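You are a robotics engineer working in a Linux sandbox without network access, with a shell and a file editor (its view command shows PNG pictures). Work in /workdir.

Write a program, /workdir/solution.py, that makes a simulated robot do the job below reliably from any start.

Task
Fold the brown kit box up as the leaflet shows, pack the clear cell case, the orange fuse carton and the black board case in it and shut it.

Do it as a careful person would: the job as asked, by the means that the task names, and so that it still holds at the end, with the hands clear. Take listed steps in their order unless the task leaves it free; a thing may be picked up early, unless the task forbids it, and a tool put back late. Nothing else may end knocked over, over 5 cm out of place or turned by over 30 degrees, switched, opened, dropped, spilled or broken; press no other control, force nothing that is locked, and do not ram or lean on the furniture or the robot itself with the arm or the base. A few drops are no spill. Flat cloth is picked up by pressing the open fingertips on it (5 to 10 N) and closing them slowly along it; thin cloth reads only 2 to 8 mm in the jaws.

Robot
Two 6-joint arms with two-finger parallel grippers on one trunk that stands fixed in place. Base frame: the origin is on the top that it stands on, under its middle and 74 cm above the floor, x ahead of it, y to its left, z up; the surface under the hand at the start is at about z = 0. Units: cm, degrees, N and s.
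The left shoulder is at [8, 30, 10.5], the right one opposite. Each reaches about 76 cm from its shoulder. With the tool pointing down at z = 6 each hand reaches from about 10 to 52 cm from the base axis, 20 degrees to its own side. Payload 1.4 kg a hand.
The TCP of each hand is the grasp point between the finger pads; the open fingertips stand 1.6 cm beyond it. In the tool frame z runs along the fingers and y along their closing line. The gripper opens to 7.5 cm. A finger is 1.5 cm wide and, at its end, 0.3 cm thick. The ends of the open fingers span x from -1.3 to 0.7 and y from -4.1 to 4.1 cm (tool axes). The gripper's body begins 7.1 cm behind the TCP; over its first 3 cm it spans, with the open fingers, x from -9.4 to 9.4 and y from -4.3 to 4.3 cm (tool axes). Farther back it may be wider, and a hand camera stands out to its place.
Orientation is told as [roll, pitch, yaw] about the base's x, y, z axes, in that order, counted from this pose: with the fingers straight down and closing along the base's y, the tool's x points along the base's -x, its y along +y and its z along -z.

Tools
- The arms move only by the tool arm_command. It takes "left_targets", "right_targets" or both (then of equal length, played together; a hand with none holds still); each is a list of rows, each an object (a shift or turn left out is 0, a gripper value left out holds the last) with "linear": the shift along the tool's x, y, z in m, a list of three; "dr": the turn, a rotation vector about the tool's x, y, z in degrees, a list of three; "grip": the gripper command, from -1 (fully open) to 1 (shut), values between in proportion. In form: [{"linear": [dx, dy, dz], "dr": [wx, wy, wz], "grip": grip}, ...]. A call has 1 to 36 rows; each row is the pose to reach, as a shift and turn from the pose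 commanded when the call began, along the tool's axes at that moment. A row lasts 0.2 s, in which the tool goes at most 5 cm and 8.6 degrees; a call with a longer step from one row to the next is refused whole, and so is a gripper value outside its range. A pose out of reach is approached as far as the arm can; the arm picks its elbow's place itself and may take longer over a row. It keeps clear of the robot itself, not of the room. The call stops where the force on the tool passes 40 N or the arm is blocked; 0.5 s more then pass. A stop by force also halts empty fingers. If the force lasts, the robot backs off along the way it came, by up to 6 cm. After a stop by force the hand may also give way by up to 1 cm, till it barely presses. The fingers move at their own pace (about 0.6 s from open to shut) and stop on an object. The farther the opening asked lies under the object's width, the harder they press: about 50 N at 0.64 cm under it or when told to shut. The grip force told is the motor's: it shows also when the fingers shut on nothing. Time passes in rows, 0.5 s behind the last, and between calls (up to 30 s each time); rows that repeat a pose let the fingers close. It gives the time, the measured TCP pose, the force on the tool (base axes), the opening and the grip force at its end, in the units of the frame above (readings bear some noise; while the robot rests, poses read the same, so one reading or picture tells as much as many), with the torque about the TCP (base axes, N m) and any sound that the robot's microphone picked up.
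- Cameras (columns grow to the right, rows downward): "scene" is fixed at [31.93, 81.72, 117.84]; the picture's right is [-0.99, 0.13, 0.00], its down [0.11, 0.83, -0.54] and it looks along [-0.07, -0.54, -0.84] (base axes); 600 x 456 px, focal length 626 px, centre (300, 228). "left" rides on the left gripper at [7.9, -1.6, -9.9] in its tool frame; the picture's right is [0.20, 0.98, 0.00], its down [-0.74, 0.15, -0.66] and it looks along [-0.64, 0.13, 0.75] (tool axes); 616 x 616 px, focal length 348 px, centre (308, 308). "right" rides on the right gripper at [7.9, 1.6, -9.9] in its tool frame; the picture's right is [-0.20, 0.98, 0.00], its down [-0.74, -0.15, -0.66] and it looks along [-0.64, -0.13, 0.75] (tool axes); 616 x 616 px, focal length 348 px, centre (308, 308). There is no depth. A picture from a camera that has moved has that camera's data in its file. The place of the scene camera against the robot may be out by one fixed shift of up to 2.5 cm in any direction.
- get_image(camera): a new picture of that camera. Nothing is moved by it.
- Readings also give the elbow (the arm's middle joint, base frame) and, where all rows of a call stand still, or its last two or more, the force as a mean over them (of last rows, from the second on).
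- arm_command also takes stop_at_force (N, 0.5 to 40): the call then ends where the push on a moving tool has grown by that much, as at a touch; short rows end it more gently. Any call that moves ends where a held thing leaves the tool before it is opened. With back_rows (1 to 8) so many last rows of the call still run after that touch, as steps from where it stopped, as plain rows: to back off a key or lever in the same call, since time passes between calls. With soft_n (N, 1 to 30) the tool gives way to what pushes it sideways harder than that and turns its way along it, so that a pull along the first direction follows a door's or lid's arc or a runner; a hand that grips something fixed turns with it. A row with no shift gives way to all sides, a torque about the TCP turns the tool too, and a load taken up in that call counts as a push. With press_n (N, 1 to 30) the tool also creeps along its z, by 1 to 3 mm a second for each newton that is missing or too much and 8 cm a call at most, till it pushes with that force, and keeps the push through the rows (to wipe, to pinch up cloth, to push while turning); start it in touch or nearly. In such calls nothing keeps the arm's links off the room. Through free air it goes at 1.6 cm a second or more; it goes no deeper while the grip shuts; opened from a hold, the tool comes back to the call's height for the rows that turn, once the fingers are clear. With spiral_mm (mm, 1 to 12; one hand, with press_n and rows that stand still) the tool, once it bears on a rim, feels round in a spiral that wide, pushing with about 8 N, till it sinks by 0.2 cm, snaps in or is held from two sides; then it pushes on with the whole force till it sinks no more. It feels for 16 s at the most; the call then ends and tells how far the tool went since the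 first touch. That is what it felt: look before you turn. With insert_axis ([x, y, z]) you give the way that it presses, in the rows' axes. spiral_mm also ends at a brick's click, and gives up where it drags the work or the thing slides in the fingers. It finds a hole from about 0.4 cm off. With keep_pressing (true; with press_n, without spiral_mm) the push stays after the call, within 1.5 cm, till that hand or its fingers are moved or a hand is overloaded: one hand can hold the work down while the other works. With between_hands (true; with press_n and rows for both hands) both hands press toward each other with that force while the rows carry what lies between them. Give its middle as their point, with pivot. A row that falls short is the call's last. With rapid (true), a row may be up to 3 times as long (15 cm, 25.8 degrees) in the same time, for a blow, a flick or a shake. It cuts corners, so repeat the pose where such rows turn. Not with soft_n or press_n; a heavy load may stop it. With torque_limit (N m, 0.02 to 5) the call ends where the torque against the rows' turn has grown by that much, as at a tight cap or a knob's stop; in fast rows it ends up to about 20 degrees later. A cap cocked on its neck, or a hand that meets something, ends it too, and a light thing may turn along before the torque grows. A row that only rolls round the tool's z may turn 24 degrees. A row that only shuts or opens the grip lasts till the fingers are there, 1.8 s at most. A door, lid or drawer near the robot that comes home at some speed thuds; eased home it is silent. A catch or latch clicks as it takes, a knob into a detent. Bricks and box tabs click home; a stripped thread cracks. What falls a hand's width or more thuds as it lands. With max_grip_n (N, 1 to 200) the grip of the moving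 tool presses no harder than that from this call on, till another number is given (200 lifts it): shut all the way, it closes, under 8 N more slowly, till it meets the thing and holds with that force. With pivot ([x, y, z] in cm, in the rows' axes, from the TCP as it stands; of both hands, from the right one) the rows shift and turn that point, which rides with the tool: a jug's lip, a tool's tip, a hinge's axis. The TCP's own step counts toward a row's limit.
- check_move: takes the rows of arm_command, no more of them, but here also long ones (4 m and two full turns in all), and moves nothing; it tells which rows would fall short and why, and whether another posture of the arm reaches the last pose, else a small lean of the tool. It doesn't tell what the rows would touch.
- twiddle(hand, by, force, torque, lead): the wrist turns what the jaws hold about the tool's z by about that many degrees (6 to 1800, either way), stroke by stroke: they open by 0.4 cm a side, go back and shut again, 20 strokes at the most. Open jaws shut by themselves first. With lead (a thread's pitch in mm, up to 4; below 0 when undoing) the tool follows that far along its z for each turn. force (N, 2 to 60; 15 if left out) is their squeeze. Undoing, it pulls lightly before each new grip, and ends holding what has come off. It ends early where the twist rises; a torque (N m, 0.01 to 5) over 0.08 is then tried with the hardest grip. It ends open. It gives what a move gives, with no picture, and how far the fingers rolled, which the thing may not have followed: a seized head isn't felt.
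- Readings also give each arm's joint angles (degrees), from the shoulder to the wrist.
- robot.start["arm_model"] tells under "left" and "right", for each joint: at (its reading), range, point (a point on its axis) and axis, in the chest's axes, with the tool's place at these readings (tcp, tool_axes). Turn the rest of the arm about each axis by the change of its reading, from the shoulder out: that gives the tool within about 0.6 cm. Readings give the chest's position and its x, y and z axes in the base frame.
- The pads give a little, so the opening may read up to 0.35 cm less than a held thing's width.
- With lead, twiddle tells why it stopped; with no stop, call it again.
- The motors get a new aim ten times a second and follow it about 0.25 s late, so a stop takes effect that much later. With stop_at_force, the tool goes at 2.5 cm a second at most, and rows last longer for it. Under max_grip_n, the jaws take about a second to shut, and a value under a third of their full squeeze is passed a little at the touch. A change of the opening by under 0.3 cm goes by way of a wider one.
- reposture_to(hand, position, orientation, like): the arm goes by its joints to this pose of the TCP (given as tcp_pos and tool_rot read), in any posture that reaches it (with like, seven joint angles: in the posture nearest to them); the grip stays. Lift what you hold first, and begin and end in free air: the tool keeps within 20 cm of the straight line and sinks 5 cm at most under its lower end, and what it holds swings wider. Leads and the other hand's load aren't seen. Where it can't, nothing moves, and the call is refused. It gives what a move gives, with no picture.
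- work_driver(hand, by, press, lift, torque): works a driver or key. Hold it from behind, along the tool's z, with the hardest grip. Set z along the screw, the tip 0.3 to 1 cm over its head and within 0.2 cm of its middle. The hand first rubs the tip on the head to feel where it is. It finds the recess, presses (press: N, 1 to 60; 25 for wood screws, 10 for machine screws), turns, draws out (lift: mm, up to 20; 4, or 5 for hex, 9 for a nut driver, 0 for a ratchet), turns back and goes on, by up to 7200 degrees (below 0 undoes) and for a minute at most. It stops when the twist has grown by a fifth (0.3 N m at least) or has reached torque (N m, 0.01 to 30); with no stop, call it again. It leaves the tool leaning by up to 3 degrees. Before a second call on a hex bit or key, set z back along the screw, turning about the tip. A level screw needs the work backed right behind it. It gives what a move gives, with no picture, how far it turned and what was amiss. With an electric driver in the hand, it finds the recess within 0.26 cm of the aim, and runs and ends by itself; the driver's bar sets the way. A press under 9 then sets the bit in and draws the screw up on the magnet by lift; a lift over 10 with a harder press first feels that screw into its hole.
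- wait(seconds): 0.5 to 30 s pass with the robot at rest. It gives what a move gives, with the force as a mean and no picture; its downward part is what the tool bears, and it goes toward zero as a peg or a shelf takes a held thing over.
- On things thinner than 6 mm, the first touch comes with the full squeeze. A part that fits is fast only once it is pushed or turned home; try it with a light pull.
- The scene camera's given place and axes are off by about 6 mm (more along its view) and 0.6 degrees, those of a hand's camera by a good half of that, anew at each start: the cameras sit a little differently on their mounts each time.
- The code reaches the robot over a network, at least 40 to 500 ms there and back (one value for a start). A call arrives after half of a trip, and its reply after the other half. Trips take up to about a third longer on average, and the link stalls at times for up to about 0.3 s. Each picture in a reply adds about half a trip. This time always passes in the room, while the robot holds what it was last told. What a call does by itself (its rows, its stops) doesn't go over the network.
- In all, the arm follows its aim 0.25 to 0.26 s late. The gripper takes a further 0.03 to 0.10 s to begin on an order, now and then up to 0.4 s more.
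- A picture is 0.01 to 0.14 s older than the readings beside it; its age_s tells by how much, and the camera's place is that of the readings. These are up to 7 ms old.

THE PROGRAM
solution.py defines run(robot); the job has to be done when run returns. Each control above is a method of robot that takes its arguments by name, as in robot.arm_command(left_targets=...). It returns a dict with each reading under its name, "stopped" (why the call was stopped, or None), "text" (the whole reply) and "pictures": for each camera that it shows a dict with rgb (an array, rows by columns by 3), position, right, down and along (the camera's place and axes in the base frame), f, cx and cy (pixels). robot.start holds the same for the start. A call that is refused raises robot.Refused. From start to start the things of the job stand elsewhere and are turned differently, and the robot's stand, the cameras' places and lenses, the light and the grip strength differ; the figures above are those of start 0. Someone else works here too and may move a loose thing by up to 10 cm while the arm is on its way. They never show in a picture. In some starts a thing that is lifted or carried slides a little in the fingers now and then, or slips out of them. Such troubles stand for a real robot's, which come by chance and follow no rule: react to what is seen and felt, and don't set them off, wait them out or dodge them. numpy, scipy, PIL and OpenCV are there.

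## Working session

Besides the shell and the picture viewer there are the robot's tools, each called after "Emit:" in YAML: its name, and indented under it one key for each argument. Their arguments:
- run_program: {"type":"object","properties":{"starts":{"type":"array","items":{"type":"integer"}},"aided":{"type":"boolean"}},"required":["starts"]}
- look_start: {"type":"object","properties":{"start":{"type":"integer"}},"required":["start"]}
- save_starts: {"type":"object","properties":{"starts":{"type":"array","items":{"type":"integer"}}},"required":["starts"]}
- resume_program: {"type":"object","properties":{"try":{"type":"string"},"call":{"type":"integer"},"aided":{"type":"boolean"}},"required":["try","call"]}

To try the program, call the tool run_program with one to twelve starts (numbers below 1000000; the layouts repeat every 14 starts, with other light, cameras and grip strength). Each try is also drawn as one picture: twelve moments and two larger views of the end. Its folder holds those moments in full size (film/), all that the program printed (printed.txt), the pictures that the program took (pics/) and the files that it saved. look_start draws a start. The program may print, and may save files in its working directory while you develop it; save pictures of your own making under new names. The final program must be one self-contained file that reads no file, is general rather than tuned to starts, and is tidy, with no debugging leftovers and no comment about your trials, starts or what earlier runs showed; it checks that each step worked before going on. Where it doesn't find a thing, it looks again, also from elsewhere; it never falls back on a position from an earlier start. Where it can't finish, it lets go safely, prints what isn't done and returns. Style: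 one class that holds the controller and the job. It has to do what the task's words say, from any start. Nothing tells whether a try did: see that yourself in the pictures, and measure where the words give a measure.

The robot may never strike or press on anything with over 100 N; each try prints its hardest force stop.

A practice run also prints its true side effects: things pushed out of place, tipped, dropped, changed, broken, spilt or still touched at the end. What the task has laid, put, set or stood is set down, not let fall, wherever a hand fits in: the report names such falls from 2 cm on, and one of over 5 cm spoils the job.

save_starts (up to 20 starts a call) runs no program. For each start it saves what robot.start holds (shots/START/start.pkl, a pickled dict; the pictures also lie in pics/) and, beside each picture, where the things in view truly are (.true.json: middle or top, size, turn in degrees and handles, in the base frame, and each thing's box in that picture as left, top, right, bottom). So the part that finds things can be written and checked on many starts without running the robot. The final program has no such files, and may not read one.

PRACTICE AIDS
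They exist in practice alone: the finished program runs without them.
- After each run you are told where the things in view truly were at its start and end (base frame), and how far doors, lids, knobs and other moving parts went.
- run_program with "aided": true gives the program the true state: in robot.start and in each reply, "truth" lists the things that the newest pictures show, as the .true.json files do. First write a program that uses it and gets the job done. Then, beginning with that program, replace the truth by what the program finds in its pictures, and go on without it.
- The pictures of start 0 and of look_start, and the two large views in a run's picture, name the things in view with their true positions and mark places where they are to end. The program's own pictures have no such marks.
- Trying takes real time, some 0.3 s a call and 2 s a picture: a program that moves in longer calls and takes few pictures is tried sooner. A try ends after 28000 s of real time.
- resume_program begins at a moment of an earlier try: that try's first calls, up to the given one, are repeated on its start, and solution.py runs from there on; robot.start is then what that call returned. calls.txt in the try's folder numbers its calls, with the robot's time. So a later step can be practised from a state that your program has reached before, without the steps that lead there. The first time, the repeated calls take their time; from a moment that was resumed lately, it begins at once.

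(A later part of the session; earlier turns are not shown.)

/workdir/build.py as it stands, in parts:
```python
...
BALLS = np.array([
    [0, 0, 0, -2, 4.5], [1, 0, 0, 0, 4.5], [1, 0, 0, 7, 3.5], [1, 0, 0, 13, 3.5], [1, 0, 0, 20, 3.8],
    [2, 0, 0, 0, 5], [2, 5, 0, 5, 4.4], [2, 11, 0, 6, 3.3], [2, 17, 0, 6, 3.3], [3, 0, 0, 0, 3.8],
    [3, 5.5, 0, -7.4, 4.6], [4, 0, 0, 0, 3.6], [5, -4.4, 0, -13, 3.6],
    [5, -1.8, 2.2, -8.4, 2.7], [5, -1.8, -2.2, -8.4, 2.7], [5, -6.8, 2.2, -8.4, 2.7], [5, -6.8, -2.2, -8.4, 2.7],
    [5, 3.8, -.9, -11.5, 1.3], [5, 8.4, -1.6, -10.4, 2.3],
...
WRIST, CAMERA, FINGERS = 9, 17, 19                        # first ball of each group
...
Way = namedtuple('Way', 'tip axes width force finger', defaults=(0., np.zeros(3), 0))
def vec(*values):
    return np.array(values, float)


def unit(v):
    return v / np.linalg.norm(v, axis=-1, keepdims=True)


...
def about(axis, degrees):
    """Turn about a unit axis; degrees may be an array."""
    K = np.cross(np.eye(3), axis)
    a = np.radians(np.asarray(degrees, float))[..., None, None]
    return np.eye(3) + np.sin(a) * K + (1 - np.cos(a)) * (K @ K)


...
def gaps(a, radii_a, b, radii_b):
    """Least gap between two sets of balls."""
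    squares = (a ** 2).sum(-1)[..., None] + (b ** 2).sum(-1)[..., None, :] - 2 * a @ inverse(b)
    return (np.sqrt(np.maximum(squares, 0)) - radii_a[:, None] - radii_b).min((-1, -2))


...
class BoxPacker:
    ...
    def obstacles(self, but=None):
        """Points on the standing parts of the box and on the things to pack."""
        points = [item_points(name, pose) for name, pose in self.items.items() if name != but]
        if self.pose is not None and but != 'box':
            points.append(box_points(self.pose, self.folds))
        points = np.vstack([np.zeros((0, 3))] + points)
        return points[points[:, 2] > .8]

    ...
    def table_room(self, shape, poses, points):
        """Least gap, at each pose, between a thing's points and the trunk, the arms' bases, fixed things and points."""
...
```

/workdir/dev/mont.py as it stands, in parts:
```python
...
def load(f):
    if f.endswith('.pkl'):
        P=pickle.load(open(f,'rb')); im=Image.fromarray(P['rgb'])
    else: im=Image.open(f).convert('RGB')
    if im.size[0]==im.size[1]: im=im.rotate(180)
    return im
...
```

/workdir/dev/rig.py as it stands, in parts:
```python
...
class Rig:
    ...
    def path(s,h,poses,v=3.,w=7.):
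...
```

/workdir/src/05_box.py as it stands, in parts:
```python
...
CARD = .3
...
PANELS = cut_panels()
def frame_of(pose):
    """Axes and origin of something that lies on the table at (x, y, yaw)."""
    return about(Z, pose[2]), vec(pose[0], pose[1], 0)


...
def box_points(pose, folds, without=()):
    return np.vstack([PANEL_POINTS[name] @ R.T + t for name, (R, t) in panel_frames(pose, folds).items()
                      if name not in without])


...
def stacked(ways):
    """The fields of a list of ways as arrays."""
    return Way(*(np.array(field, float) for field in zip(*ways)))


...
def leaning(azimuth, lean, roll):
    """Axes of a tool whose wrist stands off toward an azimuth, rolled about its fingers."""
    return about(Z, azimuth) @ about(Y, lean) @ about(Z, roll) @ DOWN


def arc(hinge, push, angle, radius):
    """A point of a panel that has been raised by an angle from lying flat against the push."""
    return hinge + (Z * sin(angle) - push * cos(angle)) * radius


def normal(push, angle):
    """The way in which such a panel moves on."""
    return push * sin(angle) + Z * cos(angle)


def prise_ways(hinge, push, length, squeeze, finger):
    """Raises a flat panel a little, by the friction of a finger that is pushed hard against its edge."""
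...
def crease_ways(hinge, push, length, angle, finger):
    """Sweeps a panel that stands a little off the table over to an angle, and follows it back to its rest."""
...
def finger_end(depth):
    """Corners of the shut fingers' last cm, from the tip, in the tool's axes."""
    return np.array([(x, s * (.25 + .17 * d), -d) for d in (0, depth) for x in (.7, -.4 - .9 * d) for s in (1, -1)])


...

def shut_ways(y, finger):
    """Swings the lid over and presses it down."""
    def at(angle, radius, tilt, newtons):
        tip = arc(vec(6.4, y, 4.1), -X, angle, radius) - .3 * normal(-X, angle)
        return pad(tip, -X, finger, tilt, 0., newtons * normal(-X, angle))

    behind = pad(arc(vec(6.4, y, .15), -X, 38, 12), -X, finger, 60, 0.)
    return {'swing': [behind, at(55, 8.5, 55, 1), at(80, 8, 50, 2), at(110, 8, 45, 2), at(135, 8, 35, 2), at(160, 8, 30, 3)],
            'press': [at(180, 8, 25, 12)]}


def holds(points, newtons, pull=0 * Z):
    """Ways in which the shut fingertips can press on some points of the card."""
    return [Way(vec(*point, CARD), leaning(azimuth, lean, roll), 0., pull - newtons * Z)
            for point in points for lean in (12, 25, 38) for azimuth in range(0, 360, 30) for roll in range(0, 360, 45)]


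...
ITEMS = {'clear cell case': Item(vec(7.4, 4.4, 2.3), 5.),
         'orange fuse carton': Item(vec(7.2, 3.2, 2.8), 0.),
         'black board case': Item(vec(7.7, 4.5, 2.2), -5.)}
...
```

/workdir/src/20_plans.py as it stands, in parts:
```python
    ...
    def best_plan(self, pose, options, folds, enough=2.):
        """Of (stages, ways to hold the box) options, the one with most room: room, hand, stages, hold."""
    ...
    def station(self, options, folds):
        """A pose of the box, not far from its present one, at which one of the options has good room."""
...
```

```bash
cd /workdir; cat src/20_plans.py src/40_shift.py
```

```text
    # ------------------------------------------------------------ choosing hands and postures
    def best_plan(self, pose, options, folds, enough=2.):
        """Of (stages, ways to hold the box) options, the one with most room: room, hand, stages, hold."""
        points = box_points(pose, folds)
        points = points[points[:, 2] > 1.5]
        rated = []
        for stages, hold in options:
            ways = [way for stage in stages.values() for way in stage]
            rows = stacked(placed(ways, pose))
            for hand in HANDS:
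                room, arm = self.rate(hand, rows)
                rated.append((min(room.min(), enough + room.min() / 50), hand, stages, hold, arm))
        best, known = (-9., None, None, None), {}
        for room, hand, stages, hold, arm in sorted(rated, key=lambda r: -r[0])[:12]:
            if room <= best[0] + .05 or room < -1:
                break
            if hold is None:
                return room, hand, stages, None
            if (id(hold), hand) not in known:
                R, t = frame_of(pose)
                rows = hold._replace(tip=hold.tip @ R.T + t, axes=R @ hold.axes, force=hold.force @ R.T)
                held, holder = self.rate(OTHER[hand], rows)
                held = np.minimum(held, self.rate(OTHER[hand], rows._replace(tip=rows.tip + HOVER, force=0 * rows.force))[0])
                usable = np.flatnonzero(held > -1)
                if len(points) and len(usable):
                    held[usable] = np.minimum(held[usable], gaps(holder[0, usable, WRIST:], BALLS[WRIST:, 4],
                                                                 points, np.full(len(points), -.4)))
                known[id(hold), hand] = held, holder
            held, holder = known[id(hold), hand]
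            usable = np.flatnonzero(held > max(best[0], -1))
            if len(usable):
                radii = np.tile(BALLS[:, 4], arm.shape[1])
                apart = np.min([gaps(holder[k, usable], BALLS[:, 4], arm[k].reshape(-1, 3), radii) for k in (0, 1)], 0)
                scores = np.minimum(np.minimum(held[usable], apart - 1), room) - 1.5 * (1 + hold.axes[usable, 2, 2])
                if scores.max() > best[0]:
                    best = scores.max(), hand, stages, Way(*(field[usable[scores.argmax()]] for field in hold))
        return best

    def reach_room(self, hand, ways, poses, needed):
        """The room that ways in the box frame leave at each pose of the box; -9 where it is less than needed."""
        room, alive = np.full(len(poses), 9.), np.arange(len(poses))
        keys = [ways[k] for k in np.unique(np.linspace(0, len(ways) - 1, 10).round().astype(int))]
        for way in keys[::3]:
            rows = riding(way, poses[alive])
            q, reach = joint_angles(hand, rows.tip - rows.axes @ TIP, rows.axes)
            q = q - self.errors[hand][:6]
            alive = alive[(np.minimum(q - LIMITS[0], LIMITS[1] - q).min(1) > 1) & (reach > 0)]
        for way in keys[::2] + keys[1::2]:
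            if len(alive):
                room[alive] = np.minimum(room[alive], self.rate(hand, riding(way, poses[alive]))[0])
                alive = alive[room[alive] > needed]
        return np.where(np.isin(np.arange(len(poses)), alive), room, -9)

    def station(self, options, folds):
        """A pose of the box, not far from its present one, at which one of the options has good room."""
        poses = np.array(list(product(np.arange(14., 39, 2), np.arange(-24., 27, 3), np.arange(-180., 180, 15))))
        costs = np.linalg.norm((poses - self.pose)[:, :2], axis=1) / 50 + np.abs(wrap(poses[:, 2] - self.pose[2])) / 250
        order, best = np.argsort(costs), (-9., None)
        shape, things = box_points((0, 0, 0), self.folds)[::2], self.obstacles('box') * vec(1, 1, 0)
        for part in np.array_split(order, 6):
            if best[0] > 1.8 - costs[part[0]]:
                break
            part = part[self.table_room(shape, poses[part], things) > 1.2]
            rooms = np.array([np.max([self.reach_room(hand, sum(stages.values(), []), poses[part], .6) for hand in HANDS], 0)
                              for stages, _ in options])
            hopes = np.minimum(rooms.max(0), 2) - costs[part]
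            for _ in range(12):
                if not len(part) or hopes.max() < best[0] + .1:
                    break
                k = hopes.argmax()
                room = self.best_plan(poses[part[k]], [options[i] for i in np.flatnonzero(rooms[:, k] > 0)], folds)[0]
                best = max(best, (room - costs[part[k]], poses[part[k]]), key=lambda b: b[0])
                apart = np.abs(wrap(poses[part] - poses[part[k]]) / vec(5, 5, 20)).max(1)
                hopes -= np.where(apart == 0, 9, np.clip(1.8 - room, .1, 1) * np.maximum(1.5 - apart, 0))
        return best[1]

    @staticmethod
    def options(step):
        """The ways in which a step may be done, each with the ways of holding the box meanwhile."""
        side = SIDE.get(step.split()[0])
        found = []
        if step.endswith(('side', 'wing', 'flap')):
            length, squeeze, angle, spots, spans = {'side': (3.88, 16, 152, (-3, 0, 3), (10.5, 13.5, 16.5)),
                                                    'wing': (3.06, 18, 158, (15.8, 18.8), (10.5, 13, 15.5)),
                                                    'flap': (3.02, 21, 170, (-3, 0, 3), (8.5, 10.5))}[step[-4:]]
            push = -PANELS[step].outward
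            for spot in spots:
                hinge = PANELS[step].hinge * np.abs(push + Z) + spot * np.abs(np.cross(push, Z))
                hold = stacked(holds([(hinge + span * push)[:2] for span in spans], 27, -.3 * squeeze * push))
                found += [({**prise_ways(hinge, push, length, squeeze, f), **crease_ways(hinge, push, length, angle, f)}, hold)
                          for f in (1, -1)]
        elif step.endswith('ear'):
            end = -1 if 'front' in step else 1
            hold = stacked(holds([(-end * 2, -side * 4), (-end * 2, side * 3), (-9, 0), (13, 4), (13, -4), (19, 0)], 12))
            found = [(ear_ways(side, end, lean, toward, heel), hold)
                     for lean, toward in ((12, 10), (16, 10), (20, -25), (20, 45), (26, 10), (28, -35), (28, 55))
                     for heel in ((65, 85), (35, 85), (0, 85), (-45, 90), (65, 130))]
            found = [option for option in found if option[0]]
        elif step == 'front':
            hold = stacked(holds([(2, -3), (2, 3), (3.5, 0)], 20, -2 * X))
            found = [({**chain_ways(vec(-6.4, .6 * f, .15), X, 8.15, f, (14, 32, 50, 70, 90)), **roll_ways(.6 * f, f)}, hold) for f in (1, -1)]
        elif step == 'shut':
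            hold = stacked([Way(vec(-5.9, y, 4.25), leaning(180 + swing, lean, roll), 0., -10 * Z)
                            for y in (-4, 0, 4) for swing in (-30, -15, 0, 15, 30) for lean in (35, 45) for roll in (-90, 90)])
            found = [(shut_ways(y, f), hold) for f in (1, -1) for y in (-4, 0, 4)]
        return found


    def tip_plan(self, pose, folds, end, angle):
        """Room, hand, ways and the places swept for tipping the box by a side, so that the table bends a crease."""
        R, t = frame_of(pose)
        card = box_points((0, 0, 0), folds)
        raised, angles = card[card[:, 0] * end < 6.4], np.linspace(0, angle, 6)
        swept = [(raised @ T.T + shift) @ R.T + t for T, shift in (tipped(end, a) for a in angles)]
        best = (-9., None, None, None)
        for side, closing, lean in product((1, -1), (1, -1), (0, 12, 24, 36)):
            grip = side_grip(side, 0, closing, -end * lean)
            grip = side_grip(side, end * (4.7 - (finger_end(2.4) @ grip.axes[0] * end).max()), closing, -end * lean)
            held = [Way(T @ grip.tip + shift, T @ grip.axes, 0., -3 * Z * (a > 0)) for a in angles for T, shift in [tipped(end, a)]]
            stages = {'down': [grip._replace(tip=grip.tip + 4.5 * Z), grip], 'tip': held}
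            for hand in HANDS:
                room, arm = self.rate(hand, stacked(placed(stages['down'] + held, pose)))
                if room.min() > best[0]:
                    room = min(room.min(), *(gaps(middle[1:FINGERS], BALLS[1:FINGERS, 4], points, np.zeros(len(points)))
                                             for middle, points in zip(arm[0, 3:], swept[1:])))
                    score = min(room, 2) - .15 * (4.7 - end * grip.tip[0])
                    if score > best[0]:
                        best = score, hand, stages, np.vstack(swept + list(arm[0]))
        return best
    # ------------------------------------------------------------ moving the box and the things about
    def table_room(self, shape, poses, points):
        """Least gap, at each pose, between a thing's points and the trunk, the arms' bases, fixed things and points."""
        world = shape @ inverse(about(Z, poses[:, 2])) + (poses * vec(1, 1, 0))[:, None]
        gap = np.hypot(world[..., 0], world[..., 1]) - 5.5
        bases = np.hypot(world[..., 0] - 6, np.maximum(np.abs(np.abs(world[..., 1]) - 30) - 6, 0)) - 4.5
        gap = np.where(shape[:, 2] > .8, np.minimum(gap, bases), gap)
        for normals, offsets in self.blocks:
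            gap = np.minimum(gap, (world @ normals.T - offsets).max(-1))
        gap = gap.min(1)
        if len(points):
            gap = np.minimum(gap, gaps(world, np.zeros(len(shape)), points, np.zeros(len(points))) - .7)
        return gap

    def box_route(self, goal):
        """Poses that take the box to a goal with as much room as can be had on a short way."""
        shape, start = box_points((0, 0, 0), self.folds)[::2], self.pose
        things = self.obstacles('box') * vec(1, 1, 0)
        ends = self.table_room(shape, np.array([start, goal]), things)
        turn, best = wrap(goal[2] - start[2]), (-np.inf, None)
        for attempt in range(300):
            end = vec(goal[0], goal[1], start[2] + turn - (360 * np.sign(turn) if abs(turn) > 130 and attempt % 2 else 0))
            stops = [start + (end - start) * self.random.random() + self.random.normal(size=3) * vec(6, 6, 15)
                     for _ in range(0 if attempt < 2 else 1 + attempt % 3 // 2)]
            poses = glide([start, *sorted(stops, key=lambda p: abs(p[2] - start[2])), end], 5)
            gone = np.arange(len(poses))
            needed = np.minimum(2.5, np.minimum(ends[0] + .2 * gone, ends[1] + .2 * gone[::-1]))
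            score = 25 * min((self.table_room(shape, poses[::2], things) - needed[::2]).min(), 0) - len(poses)
            if score > best[0]:
                best = score, poses
            if attempt == 1 and best[0] == -len(best[1]):
                break
        return best[1]

    def box_grips(self):
        """Ways to take hold of the box: a standing side between the jaws, or else two fingertips on flat card."""
        standing = [SIDE[hand] for hand in HANDS if self.folds.get(hand + ' side', 0) > 55]
        if standing:
            return [Way(vec(0, 9.3 * side, 1.7), about(Y, lean) @ tool_axes(-Z, closing * Y), 3.5)
                    for side in standing for closing in (1, -1) for lean in (0, 20, -20, 35, -35)]
        places = [(vec(x, y, CARD), X) for x, y in ((0, 11), (0, -11), (17, 10.2), (17, -10.2))]
        places += [(vec(x, 0, CARD), Y) for x in (-12.7, -8.3, 8.3, 23.5)]
        if self.folds.get('back', 0) + self.folds.get('lid', 0) > 4:
            places = [(place, line) for place, line in places if place[0] < 6]
        return [Way(place, about(line, lean) @ tool_axes(-Z, closing * line), OPEN, -9 * Z)
                for place, line in places for closing in (1, -1) for lean in (0, 20, -20)]

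    def shift_box(self, goal):
        """Slides the box over the table to a pose, taking hold as often as it needs."""
        for _ in range(12):
            if np.linalg.norm((self.pose - goal)[:2]) < 1.2 and abs(wrap(self.pose[2] - goal[2])) < 3.5:
                return
            poses, best = self.box_route(goal), (0, None, None, None)
            for hand in HANDS:
                for grip in self.box_grips():
                    room = self.rate(hand, riding(grip, poses))[0]
                    room[0] = min(room[0], self.rate(hand, riding(grip._replace(tip=grip.tip + 5 * Z), poses[:1]))[0][0])
                    count = np.argmin(np.r_[room, 0] > .7)
                    sure = 1 if grip.tip[1] else .5
                    score = sure * count + min(room[:count].min(), 3) / 2 - 10 * (1 + grip.axes[2, 2]) if count > 1 else 0
                    if score > best[0]:
                        best = score, hand, grip, poses[:count]
            if best[1] is None:
                raise Trouble('no hand can move the box')
            self.slide(*best[1:])
        raise Trouble('the box does not get to its place')

    def slide(self, hand, grip, poses):
        pinch = not grip.force.any()
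        above = grip._replace(tip=grip.tip + 5 * Z, force=0 * Z)
        self.clear_away(OTHER[hand])
        self.travel(hand, placed([above], self.pose)[0])
        if not self.box_is_there(hand):
            return
        held = grip._replace(width=0.) if pinch else grip
        self.work({hand: [grip._replace(force=0 * Z), held, held]}, 1.5, max_grip_n=30)
        poses, lead = poses - poses[0] + self.pose, np.zeros(3)
        for part in [poses[k:k + 4] for k in range(1, len(poses), 4)] + [poses[-1:]] * (0 if pinch else 2):
            if not self.move({hand: [placed([held], pose + lead)[0] for pose in part]}, 1.5):
                break
            self.pose = pose_held(self.here(hand), grip)
            lead = np.clip(lead + .8 * wrap(part[-1] - self.pose), -vec(4, 4, 12), vec(4, 4, 12))
        self.work({hand: [held, grip._replace(force=0 * Z), grip._replace(force=0 * Z), above]})
        self.find_box(hand)

    def carry_plan(self, name, goal):
        """The hand, the grip and the poses on the way that take a thing to a goal, or None."""
        start, size, best = self.items[name], ITEMS[name].size, (.5, None)
        points = self.obstacles(name)
        tall, shape = points[points[:, 2] > 5], item_points(name, (0, 0, 0)) + 4 * Z
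        for attempt in range(60):
            stop = (start + goal) / 2 + self.random.normal(size=3) * (attempt > 0) * (5 + attempt / 4)
            for turn in wrap(goal[2] - start[2]) + vec(0, 180, -180):
                stop[2] = start[2] + turn / 2
                poses = glide([start, stop, vec(goal[0], goal[1], start[2] + turn)], 0, 3, 8)
                if self.table_room(shape, poses, tall).min() < 1:
                    continue
                for hand in HANDS:
                    for closing in (1, -1):
                        for lean in (0, 15, -15, 28, -28):
                            grip = Way(Z * max(.8, size[2] - 1.6), about(Y, lean) @ tool_axes(-Z, closing * Y), size[1])
                            room = self.rate(hand, riding(grip, poses[[0, -1]]), tall)[0].min()
                            if room > best[0]:
                                room = min(room, self.rate(hand, riding(grip._replace(tip=grip.tip + 5.5 * Z), poses), tall)[0].min())
                            score = min(room, 2) - abs(lean) / 60 - len(poses) / 200
                            if score > best[0]:
                                best = score, (hand, grip, poses)
            if best[0] > 1 - attempt / 40 and best[1]:
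                break
        return best[1]

    def carry(self, name, goal, floor=0., spread_=3.):
        """Picks a thing up and sets it down at a goal; tells whether it was still in the jaws there."""
        plan = self.carry_plan(name, goal)
        if plan is None:
            raise Trouble(f'no hand can carry the {name}')
        hand, grip, poses = plan

        def at(pose, height, width):
            return placed([grip._replace(tip=grip.tip + height * Z, width=width)], pose)[0]

        self.clear_away(OTHER[hand])
        self.travel(hand, at(poses[0], 5.5, OPEN))
        self.move({hand: [at(poses[0], 0, OPEN)]})
        self.move({hand: [at(poses[0], 0, 0)] * 2}, max_grip_n=25)
        self.move({hand: [at(pose, 5.5, 0) for pose in poses] + [at(poses[-1], floor, 0)]}, 2.5)
        self.move({hand: [at(poses[-1], floor, grip.width + spread_), at(poses[-1], 6, grip.width + spread_)]})
        self.items[name] = poses[-1]

    def clear_away(self, hand):
        if np.abs(self.wanted[hand] - PARKED).max() > 5:
            self.park(hand)
```

```bash
cd /workdir; cat dev/tail.py exp/e12.py exp/e10.py exp/e11.py dev/build.sh dev/dry.py
```

```text
import pickle, time, os
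DRY=os.getcwd()=='/tmp/dry'
np.set_printoptions(precision=1,suppress=True,linewidth=170)
TN={'left side':'left side','right side':'right side','front wall':'front','wall top':'rim','inner wall':'inner','back wall':'back','lid':'lid','lid flap':'flap','left lid wing':'left wing','right lid wing':'right wing',**{f'{a} {b} ear':f'{a} {b} ear' for a in HANDS for b in ('front','back')}}
def short(n): return ''.join(w[0] for w in n.split()).upper() if ' ' in n else n
class Spy:
    def __init__(s,r,g): s.r=r; s.g=g; s.start=r.start; s.Refused=r.Refused; s.n=0; s.truth={}; s.note(r.start)
    def note(s,o):
        s.time=o.get('time_s',getattr(s,'time',0))
        for t in o.get('truth') or []: s.truth[t['name']]=t
    def __getattr__(s,k):
        def f(**kw):
            s.n+=1; o=getattr(s.r,k)(**kw); s.note(o)
            if k in('arm_command','wait','reposture_to'):
                extra=[l for l in o['text'].split('\n') if l and not l.startswith(('time_s','left_','right_','chest','left joints allow','right joints allow'))]
                if extra or o['stopped']: s.g.log('    !',o['stopped'],[e[:200] for e in extra])
            return o
        return f
class Dev(BoxPacker):
    def __init__(s,robot):
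        s.strict=True; s.logf=open('log.txt','w'); super().__init__(Spy(robot,s))
    def log(s,*a): print(f'#{s.robot.n} t{s.robot.time:.0f}',*a,file=s.logf,flush=True)
    def send(s,paths,**kw):
        ok=super().send(paths,**kw)
        if not ok and s.strict: s.log('FAILED',{h:(p[0][0],p[0][-1]) for h,p in paths.items()},s.tl()); raise Trouble('move failed')
        return ok
    def lag(s,h,push):
        b,c=super().lag(h,push)
        if DRY: return -SLACK,c
        if s.__dict__.get('chatty'): s.st(f'  f{np.linalg.norm(s.aim[h].force):.1f} lag{b:.1f}',h)
        return b,c
    def cal9(s):
        for h in HANDS:
            x=pickle.load(open(f'/workdir/dev/cal9_{h}.pkl','rb'))['x']; e=s.errors[h]
            e[:6]=x[:6]; e[6:12]=x[12:18]; e[12:15]=x[30:33]; e[15:18]=x[33:36]/5; e[18:21]=x[24:27]; s.aim[h]=s.here(h)
    def tfolds(s): return {TN[n[14:]]:t['now'] for n,t in s.robot.truth.items() if 'now' in t and n[14:] in TN}
    def tpose(s):
        t=s.robot.truth['brown kit box']; return vec(t['centre'][0],t['centre'][1],wrap(t['yaw']+90))
    def cheat(s,pic=True):
        if pic: s.robot.get_image(camera='scene')
        s.pose=s.tpose(); s.folds=s.tfolds()
    def tl(s):
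        t=s.robot.truth.get('brown kit box')
        if not t: return ''
        return s.changed()+f" box{s.tpose()}"+(f" tilt{t['tilt']} z{t['centre'][2]}" if t['tilt'] or t['centre'][2]>.25 else '')
    def changed(s):
        now=s.tfolds(); old=s.__dict__.setdefault('seen',{}); out=[]
            if abs(v-old.get(k,0))>1.5: out.append(f'{short(k)}={v:.0f}'); old[k]=v
        return ' '.join(out)
    def st(s,tag,*hands):
        R,t=frame_of(s.pose); out=[]
        for h in hands:
            w=s.here(h); out.append(f"{h[0]} {R.T@(w.tip-t)} e{R.T@(w.tip-s.aim[h].tip)} F{(R.T@vec(*s.readings[h+'_ft_force'])).round(0)} w{w.width:.1f}")
        s.log(tag,*out,'|',s.tl())
    def shot(s,c,name):
        P=s.robot.get_image(camera=c)['pictures'][c]; cv2.imwrite(name+'.png',P['rgb'][::-1,::-1,::-1] if c!='scene' else P['rgb'][...,::-1])
    # stand-ins for the eyes
    def cheat_all(s):
        s.cheat(); T=s.robot.truth
        s.items={n:vec(*T[n]['centre'][:2],T[n]['yaw']+90) for n in ITEMS if n in T}
        s.blocks=[block(T[n]['centre'],T[n]['yaw'],T[n]['size'],sl) for n,sl in (('leaflet',22),('parts bin',0)) if n in T]
    def box_is_there(s,hand): return True
    def find_box(s,hand):
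        want=s.pose
        if not DRY: s.cheat(False)
        s.log('found',hand,'wanted',want,'is',s.pose)
    def slide(s,hand,grip,poses):
        s.log('slide',hand,grip.tip,grip.axes[:,2],len(poses)); super().slide(hand,grip,poses)
    def begin(s):
        s.cal9(); s.cheat_all()
        for h in HANDS:
            if np.abs(s.wanted[h]-PARKED).max()>6 and s.robot.time>5:
                w=s.aim[h]; s.wanted[h]=s.angles(h,vec(w.tip[0],w.tip[1],max(w.tip[2],7)),w.axes)[0]; s.settle(h)
        for h in HANDS:
            if np.abs(s.wanted[h]-PARKED).max()>6: s.rise(h,10 if s.robot.time<5 else 6.5); s.park(h)
            s.settle(h)
    def go(s,step):
        f={k:v for k,v in s.folds.items() if k!=step}; O=s.options(step)
        if s.best_plan(s.pose,O,f)[0]>.7: return
        p=s.station(O,f); s.log('STATION',step,p); s.shift_box(p)
    def take(s,step,press=True):
        f={k:v for k,v in s.folds.items() if k!=step}
        room,hand,stages,hold=s.best_plan(s.pose,s.options(step),f)
        w=next(iter(stages.values()))[0]; s.log('PLAN',step,round(room,1),hand,w.tip,w.finger,'hold',hold.tip,hold.axes[:,2])
        o=OTHER[hand]; s.clear_away(hand); s.hold=hold
        if press:
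            up=hold._replace(tip=hold.tip+HOVER,force=0*Z); s.travel(o,placed([up],s.pose)[0])
            s.work({o:[up._replace(tip=hold.tip+Z),hold._replace(force=0*Z),hold]},1.2); s.st('hold',o)
            s.travel(hand,placed([w],s.pose)[0])
        return hand,o,stages
    def see(s,tag,*h):
        if not DRY: s.robot.get_image(camera='scene')
        s.st(tag,*h)
    def slipped(s,h):
        f=s.aim[h].force*vec(1,1,0); return not DRY and (s.here(h).tip-s.aim[h].tip)@unit(f)>2.2
    def lift(s,h,S,gain):
        s.work({h:S['down']},1.5); s.work({h:S['bite']},.5); s.st('bite',h); base=s.here(h).tip[2]; more=0; last=-9
        H=np.array([w.tip[2] for w in S['lift']])
        for k in range(8):
            if s.slipped(h): return False
            up=s.here(h).tip[2]-base if not DRY else k*.4
            if up>gain*H[-1]: return True
            more+=1.2*(up<last+.2); last=up
            w=S['lift'][min(np.searchsorted(H,up+.45),len(H)-1)]
            s.work({h:[w._replace(force=w.force+more*Z)]},.25); s.st(f'lift {more:.1f}',h)
        return False
    def prise(s,h,S):
        bent=False
        for k in range(5):
            ok=s.lift(h,S,.55 if bent else .65)
            if ok and bent: return
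            if ok: bent=True; s.see('top',h); s.pause(2.5)
            s.work({h:S['let go'][(0 if ok else 1):]},1.5); s.see('let go',h)
        raise Trouble('prise')
    def done(s,hand,**folds):
        s.rise(OTHER[hand],6.5); s.park(hand); s.park(OTHER[hand])
        if DRY: s.folds.update(folds)
        else: s.cheat()
        s.log('DONE',s.tl())
    def crease(s,h,S,t,most=14):
        o=OTHER[h]
        s.follow(h,S['sweep'],most); s.st('sweep',h); s.pause(t/2); s.st('held',h); s.pause(t/2); s.st('held',h); s.work({h:S['back']},1); s.st('back',h)
    def tip(s,end,angle,t):
        room,h,S,need=s.tip_plan(s.pose,s.folds,end,angle); s.log('TIP',round(room,1),h,S['down'][1].tip,S['down'][1].axes[:,2])
        s.park(OTHER[h],need); s.travel(h,placed(S['down'],s.pose)[0]); s.work({h:S['down'][1:]}); s.work({h:S['tip'][:1]*2},max_grip_n=200); s.st('pinch',h)
        s.work({h:S['tip']}); s.st('tipped',h); s.pause(t); s.work({h:S['tip'][::-1]}); s.st('down',h); s.work({h:S['down'][::-1]}); 
        if not DRY: s.cheat()
        s.log('DONE',s.tl())
def guarded(f):
    def run(robot):
        try: f(robot)
        except Trouble as e: print('TROUBLE',e); open('log.txt','a').write(f'TROUBLE {e}\n')
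    return run
@guarded
def run(robot):
    g=Dev(robot); g.begin()
    if DRY: g.pose=vec(21.3,4,89); g.folds={'left side':90,'right side':90,'front':90,'rim':85,'inner':95,**{f'{a} {b} ear':90 for a in HANDS for b in ('front','back')}}; g.items={}
    for step in ('left wing','right wing','flap'):
        g.go(step); g.see('at'); g.cheat(False) if not DRY else 0
        h,o,S=g.take(step); g.prise(h,S); g.crease(h,S,8,18); g.done(h,**{step:92})
@guarded
def run(robot):
    g=Dev(robot); g.begin()
    if DRY: g.pose=vec(21.1,15,91); g.folds={'left side':83,'right side':89,'left front ear':90,'left back ear':90}; g.items={}
    def ear(step):
        h,o,S=g.take(step); g.work({h:S['down']}); g.work({h:S['sweep'][:4]},.6); g.st('sweep',h); g.work({h:S['sweep'][4:]},.6); g.st('sweep',h); g.pause(5); g.work({h:S['back']},1); g.st('back',h)
        if 'front' in step: g.work({h:S['square']},1); g.st('square',h)
        g.done(h,**{step:90})
        if g.folds[step]<70: raise Trouble('ear')
    g.shift_box(vec(21,9,90)); ear('right back ear')
    g.shift_box(vec(24,14,125)); ear('right front ear')
    g.shift_box(vec(21,4,90))
    g.tip(-1,28,3)
    for h in HANDS: g.clear_away(h)
    g.log('TIPPED')
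    h,o,S=g.take('front'); g.strict=False
    g.work({h:S['under']+S['raise']},1.)
    g.work({h:S['pinch']},max_grip_n=30)
    g.work({h:S['bend']},.7); g.st('bend',h); g.pause(2)
    g.work({h:S['behind']}); g.st('behind',h)
    for w in S['roll']: g.work({h:[w]},.7); g.st('roll',h)
    g.chatty=True; g.follow(h,S['tuck']+S['home'],17,.6)
    g.pause(2); g.st('home',h)
    g.work({h:S['off'][:1]*2}); g.st('open',h); g.pause(2); g.st('open',h)
@guarded
def run(robot):
    g=Dev(robot); g.begin()
    if DRY: g.pose=vec(21.3,4,89); g.folds={'left side':90,'right side':90,'front':12,**{f'{a} {b} ear':90 for a in HANDS for b in ('front','back')}}; g.items={}
    h,o,S=g.take('front'); g.strict=False
    g.work({h:S['under']+S['raise']},1.)
    g.work({h:S['pinch']},max_grip_n=30)
    g.work({h:S['bend']},.7); g.pause(2)
    g.work({h:S['behind']})
    g.work({h:S['roll']},.7); g.st('roll',h)
    g.follow(h,S['tuck']+S['home'][:1],12,.6); g.st('tucked',h)
    f=S['home'][0].finger; y=S['home'][0].tip[1]
    def P(x,z,fx,fz,w=4.,tilt=7): return pad(vec(x,y,z),-X,f,tilt,w,vec(fx,0,fz))
    def T(tag):
        g.st(tag,h)
        if DRY: return
        R,t=frame_of(g.tpose()); I=g.robot.truth['brown kit box inner wall']; F=g.tfolds()
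        g.log('     ',[F[k] for k in('front','rim','inner')],[(R.T@(vec(*p)-t)).round(2).tolist() for p in (I['pivot'],I['handles'][0])])
    T('start')
    g.pause(2)
    g.work({h:[P(-4.6,1.2,-7,0,2.4,4)]*2},.5); T('near')
    g.work({h:[P(-5.5,1.2,0,0,1.1,0)._replace(width=0.)]*4},.5,max_grip_n=200); T('grip')
    g.work({h:[P(-5.5,1.2,0,0,1.1,-6)._replace(width=0.)]*2},.5); T('grip -6'); g.pause(3); T('waited')
    for a in (0,7,14,20,26):
        g.work({h:[P(-5.5,1.1,0,-5,1.1+.03*a,a)._replace(width=0.)]*2},.5); T(f'roll {a}'); g.log('   tilt',np.degrees(np.arcsin(g.here(h).axes[:,2]@heading(g.pose[2]))))
    g.pause(3); T('waited')
    g.work({h:[P(-5.,1.2,0,0,3,10)]*3},.5); T('open'); g.pause(2); T('open')
#!/bin/bash
# build.sh [experiment.py]: with an experiment, adds the dev tail
cd /workdir
if [ -n "$1" ]; then cat src/[0-8]*.py dev/tail.py "$1" > solution.py; else cat src/*.py > solution.py; fi
python3 -c "import ast;ast.parse(open('solution.py').read())"
"""dry run of solution.py on a purely kinematic stand-in: python3 dev/dry.py START"""
import sys,os,pickle,json,glob,runpy,numpy as np
from scipy.spatial.transform import Rotation as Rot
D=np.diag([-1.,1,-1])
class Fake:
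    class Refused(Exception): pass
    def __init__(s,k):
        s.start=pickle.load(open(f'/workdir/shots/{k}/start.pkl','rb')); s.o={k:v for k,v in s.start.items()}
        T={}
        for f in glob.glob(f'/workdir/shots/{k}/pics/*.true.json'):
            J=json.load(open(f))
            for t in (J if isinstance(J,list) else J['things']): T[t['name']]=t
        s.start['truth']=s.o['truth']=list(T.values()); s.o['stopped']=None; s.o['text']=''; s.dry=True
    def arm_command(s,**kw):
        for h in ('left','right'):
            rows=kw.get(h+'_targets')
            if not rows: continue
            assert len(rows)<=36
            p=np.array(s.o[h+'_tcp_pos']); R=Rot.from_euler('xyz',s.o[h+'_tool_rot'],degrees=True).as_matrix()@D
            L=np.array([[0,0,0]]+[r['linear'] for r in rows])*100; assert np.linalg.norm(np.diff(L,axis=0),axis=1).max()<5,'step'
            A=Rot.from_rotvec([[0,0,0]]+[r['dr'] for r in rows],degrees=True); assert (A[:-1].inv()*A[1:]).magnitude().max()<np.radians(8.6),'turn'
            s.o[h+'_tcp_pos']=list(p+R@L[-1]); s.o[h+'_tool_rot']=list(Rot.from_matrix(R@A[-1].as_matrix()@D).as_euler('xyz',degrees=True))
            s.o[h+'_gripper_width']=(1-rows[-1]['grip'])*3.75; n=len(rows)
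        s.o['time_s']+=.2*n+.5
        return dict(s.o)
    def reposture_to(s,hand,position,orientation,like=None): s.o[hand+'_tcp_pos']=position; s.o[hand+'_tool_rot']=orientation; return dict(s.o)
    def wait(s,seconds): s.o['time_s']+=seconds; return dict(s.o)
    def get_image(s,camera): return dict(s.o)
    def check_move(s,**kw): return dict(s.o)
os.makedirs('/tmp/dry',exist_ok=True); os.chdir('/tmp/dry')
runpy.run_path('/workdir/solution.py')['run'](Fake(int(sys.argv[1])))
```

```bash
cd /workdir
python3 - <<'E'
import re
s=open('src/05_box.py').read()
a=s.index('def shut_ways'); b=s.index('def holds')
s=s[:a]+'''def slanted(push, lean, roll, sway=0.):
    """Axes of a tool whose wrist trails a push by lean and stands to one side of it by sway."""
    return about(push, sway) @ leaning(np.degrees(np.arctan2(-push[1], -push[0])), lean, roll)


def pushing(end, push, angle, axes, overlap, force=0 * Z):
    """The shut fingers against the outer face of a raised panel, reaching over its end by overlap."""
    along, outside = axes[:, 2], -normal(push, angle)
    depth = overlap if along @ outside > -.1 else 0.
    facing = unit(push - along * (push @ along))
    point = end + .15 * outside - (overlap - depth) * arc(0, push, angle, 1)
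    return Way(point + depth * along - facing * (finger_end(depth)[4:] @ axes.T @ facing).max(), axes, 0., force)


def ramp_ways(hinge, push, length, angle, newtons, roll, sway):
    """Sets the fingers as a ramp under a wing or flap of the raised lid, and sweeps it over once the lid is flat."""
    def at(a, force=0 * Z, shift=0 * Z):
        axes = slanted(push, np.interp(a, (35, 110), (34 if roll else 28, 18)), roll, sway)
        way = pushing(arc(hinge, push, a, length), push, a, axes, np.interp(a, (30, 70), (1.6, .9)), force)
        return way._replace(tip=way.tip + shift)

    sweep = [at(a, newtons * normal(push, a) + np.interp(a, (40, 90), (4, 0)) * push) for a in (*range(40, angle - 8, 15), angle, angle, angle)]
    return {'under': [at(30, shift=-2.3 * push + 5 * Z), at(30, shift=-2.3 * push), at(30)],
            'sweep': sweep,
            'back': [at(a, shift=-.4 * push) for a in (*range(angle - 20, 85, -20), 75)] + [at(75, shift=5 * Z - push)]}


def lid_way(y, angle, lean, roll, sway, force=0 * Z, shift=0 * Z, overlap=1.5):
    """The shut fingers behind the end of the lid, which turns first about the back wall's foot and then about its top."""
    end = arc(vec(6.4, y, .15), -X, min(angle, 90), 3.9) + arc(0, -X, angle, 11.83)
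    way = pushing(end, -X, angle, slanted(-X, lean, roll, sway), overlap, force)
    return way._replace(tip=way.tip + shift)


def back_ways(y, lean, roll, sway):
    """Raises the back wall by the lid's end."""
    def at(a, newtons=0., shift=0 * Z):
        return lid_way(y, a, np.interp(a, (20, 90), (18, lean)), roll, sway, newtons * normal(-X, a), shift, 1.8)

    return {'under': [at(10, shift=1.5 * X + 7 * Z), at(10, shift=1.5 * X)],
            'raise': [at(10, 1)] + [at(a, 2) for a in (22, 35, 50, 65, 80, 92, 104)],
            'back': [at(a, shift=.5 * X) for a in (90, 75, 60, 45)] + [at(45, shift=2 * X + 5 * Z)]}


def shut_ways(y, lean, roll, sway):
    """Hooks the lid's end, draws it over and presses it down."""
    def at(a, forward=0., down=0., shift=0 * Z):
        return lid_way(y, a, np.interp(a, (50, 90, 130, 180), (max(lean, -20), lean, lean, lean / 2)), roll, sway, -forward * X - down * Z, shift)

    return {'behind': [at(45, shift=2 * X + 5 * Z), at(45, shift=1.5 * X)],
            'draw': [at(50), at(62, 1, -.5), at(75, 1.5), at(90, 2, 1), at(104, 2, 3), at(116, 1.5, 3.5)],
            'then swing': [at(130, 1, 3.5), at(145, .5, 3), at(160, 0, 3)],
            'then press': [at(168, 0, 3), at(174, 0, 4), at(180, 0, 10)]}


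'''+s[b:]
s=s.replace('''def holds(points, newtons, pull=0 * Z):''','''def holds(points, newtons, pull=0 * Z, height=CARD):''').replace("Way(vec(*point, CARD), leaning","Way(vec(*point, height), leaning")
open('src/05_box.py','w').write(s)

s=open('src/20_plans.py').read()
s=s.replace('''    def best_plan(self, pose, options, folds, enough=2.):
        """Of (stages, ways to hold the box) options, the one with most room: room, hand, stages, hold."""
        points = box_points(pose, folds)
        points = points[points[:, 2] > 1.5]
''','''    def best_plan(self, pose, options, shape, enough=2.):
        """Of (stages, ways to hold the box) options, the one with most room: room, hand, stages, hold."""
        R, t = frame_of(pose)
        points = shape[shape[:, 2] > 1.5] @ R.T + t
''')
s=s.replace('''            if hold is None:
                return room, hand, stages, None
            if (id(hold), hand) not in known:
                R, t = frame_of(pose)
''','''            if len(points):
                room = min(room, gaps(arm[0, :, 1:WRIST + 3], BALLS[1:WRIST + 3, 4], points, np.zeros(len(points))).min())
            arm = arm[:, :sum(len(ways) for name, ways in stages.items() if not name.startswith('then'))]
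            if (id(hold), hand) not in known:
''')
s=s.replace('def station(self, options, folds):','def station(self, options, shape):').replace('''        shape, things = box_points((0, 0, 0), self.folds)[::2], self.obstacles('box') * vec(1, 1, 0)
        for part''','''        card, things = box_points((0, 0, 0), self.folds)[::2], self.obstacles('box') * vec(1, 1, 0)
        for part''').replace('self.table_room(shape, poses[part], things) > 1.2','self.table_room(card, poses[part], things) > 1.2').replace('np.flatnonzero(rooms[:, k] > 0)], folds)','np.flatnonzero(rooms[:, k] > 0)], shape)')
a=s.index("        if step.endswith(('side'"); b=s.index("        elif step.endswith('ear')")
s=s[:a]+'''        if step.endswith('side'):
            push = -PANELS[step].outward
            for spot in (-3, 0, 3):
                hinge = PANELS[step].hinge + spot * X
                hold = stacked(holds([(hinge + span * push)[:2] for span in (10.5, 13.5, 16.5)], 27, -5 * push))
                found += [({**prise_ways(hinge, push, 3.88, 16, f), **crease_ways(hinge, push, 3.88, 152, f)}, hold) for f in (1, -1)]
        elif step.endswith(('wing', 'flap')):
            angle, newtons, spots, spans = (158, 6, (-1.2, 1.2), (6, 8.5, 11)) if side else (172, 9, (-3, 0, 3), (5, 6.5))
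            push = -PANELS[step].outward
            for spot in spots:
                hinge = PANELS[step].hinge + spot * np.cross(push, Z)
                hold = stacked(holds([(hinge + span * push)[:2] for span in spans], 25, -3 * push))
                found += [(ramp_ways(hinge, push, 3.04, angle, newtons, roll, sway), hold)
                          for roll in (-90, 0, 90) for sway in (-18, 0, 18)]
'''+s[b:]
a=s.index("        elif step == 'shut'"); b=s.index("    def tip_plan")
s=s[:a]+'''        elif step == 'back':
            hold = stacked(holds([(-1.5, -4), (-1.5, 0), (-1.5, 4)], 16))
            found = [(back_ways(y, lean, roll, sway), hold) for y in (-3, 3) for lean in (25, 0, -25) for roll in (-90, 0, 90) for sway in (-25, 0, 25)]
        elif step == 'shut':
            hold = stacked(sum((holds([(-1.5, item.slot)], 12, height=item.size[2] + CARD) for item in ITEMS.values()), []))
            found = [(shut_ways(y, lean, roll, sway), hold) for y in (-3, 3) for lean in (0, -20, -38) for roll in (-90, 0, 90) for sway in (-25, 0, 25)]
        return found

    def shape_for(self, step):
        """The parts of the box, in its own frame, that the arms have to keep clear of during a step."""
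        if step in ('back', 'shut'):
            stages = [{'back': back, 'lid': lid} for back, lid in ((30, 0), (60, 0), (90, 0), (90, 15 if step == 'back' else 26))]
        elif step.endswith(('wing', 'flap')):
            stages = [{'back': 0, 'lid': 0, step: 0}]
        else:
            stages = [{step: 0}]
        return np.vstack([box_points((0, 0, 0), {**self.folds, **stage}) for stage in stages])

'''+s[b:]
open('src/20_plans.py','w').write(s)
s=open('dev/tail.py').read()
s=s.replace("f={k:v for k,v in s.folds.items() if k!=step}","f=s.shape_for(step)")
open('dev/tail.py','w').write(s)
E
cat dev/load.py; cat > /tmp/scan8.py <<'E'
import sys,time; sys.path.insert(0,'/workdir/dev')
exec(open('/workdir/dev/load.py').read())
E
cat dev/why.py
```

```text
import glob,pickle,json,time,sys
for _f in [None]:
    _src=''.join(open(f).read() for f in sorted(glob.glob('/workdir/src/*.py')))
    exec(compile(_src,'/workdir/build.py','exec')); open('/workdir/build.py','w').write(_src)
np.set_printoptions(precision=2,suppress=True,linewidth=170)
class Fake:
    def __init__(s,k): s.start=pickle.load(open(f'/workdir/shots/{k}/start.pkl','rb'))
def truths(k):
    T={}
    for f in glob.glob(f'/workdir/shots/{k}/pics/*.true.json'):
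        J=json.load(open(f))
        for t in (J if isinstance(J,list) else J['things']): T[t['name']]=t
    return T
def blocks_of(T):
    B=[]
    if 'leaflet' in T: t=T['leaflet']; B.append(block(t['centre'],t['yaw'],t['size'],22))
    if 'parts bin' in T: t=T['parts bin']; B.append(block(t['centre'],t['yaw'],t['size']))
    return B
exec(open('/workdir/dev/load.py').read())
def mk(k=9):
    g=BoxPacker(Fake(k)); g.blocks=blocks_of(truths(k))
    if k==9:
        for h in HANDS:
            x=pickle.load(open(f'/workdir/dev/cal9_{h}.pkl','rb'))['x']; e=g.errors[h]
            e[:6]=x[:6]; e[6:12]=x[12:18]; e[12:15]=x[30:33]; e[15:18]=x[33:36]/5; e[18:21]=x[24:27]
    return g
def why(g,hand,stages,pose,full=False):
    for k,ws in stages.items():
        rows=stacked(placed(ws,pose)); r,_=g.rate(hand,rows); q=g.angles(hand,rows.tip,rows.axes)[0]; led=q+g.strain(hand,q,rows)
        i=r.argmin(); print(' ',k,r.round(1),'q',q[i].round(0),'led',led[i].round(0))
def terms(g,hand,ways,pose):
    rows=stacked(placed(ways,pose)); q,reach=g.angles(hand,rows.tip,rows.axes); led=q+g.strain(hand,q,rows); true=q+g.errors[hand][:6]
    m=np.minimum(np.minimum(led,q)-LIMITS[0],LIMITS[1]-np.maximum(led,q))/3
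    T={f'j{k}':m[:,k] for k in range(6)}; T['stiff']=(np.minimum(q[:,2],led[:,2])-25)/3; T['reach']=reach*5
    mid=balls(hand,true,rows.width); T['body']=np.minimum(g.body_room(hand,mid),g.body_room(hand,balls(hand,led,rows.width)))
    T['table']=(mid[:,WRIST:-4,2]-BALLS[WRIST:-4,4]).min(-1); T['all']=g.rate(hand,rows)[0]+.01
    k=min(T,key=lambda k:T[k].min()); return round(float(T[k].min()),1),k,int(T[k].argmin())
```

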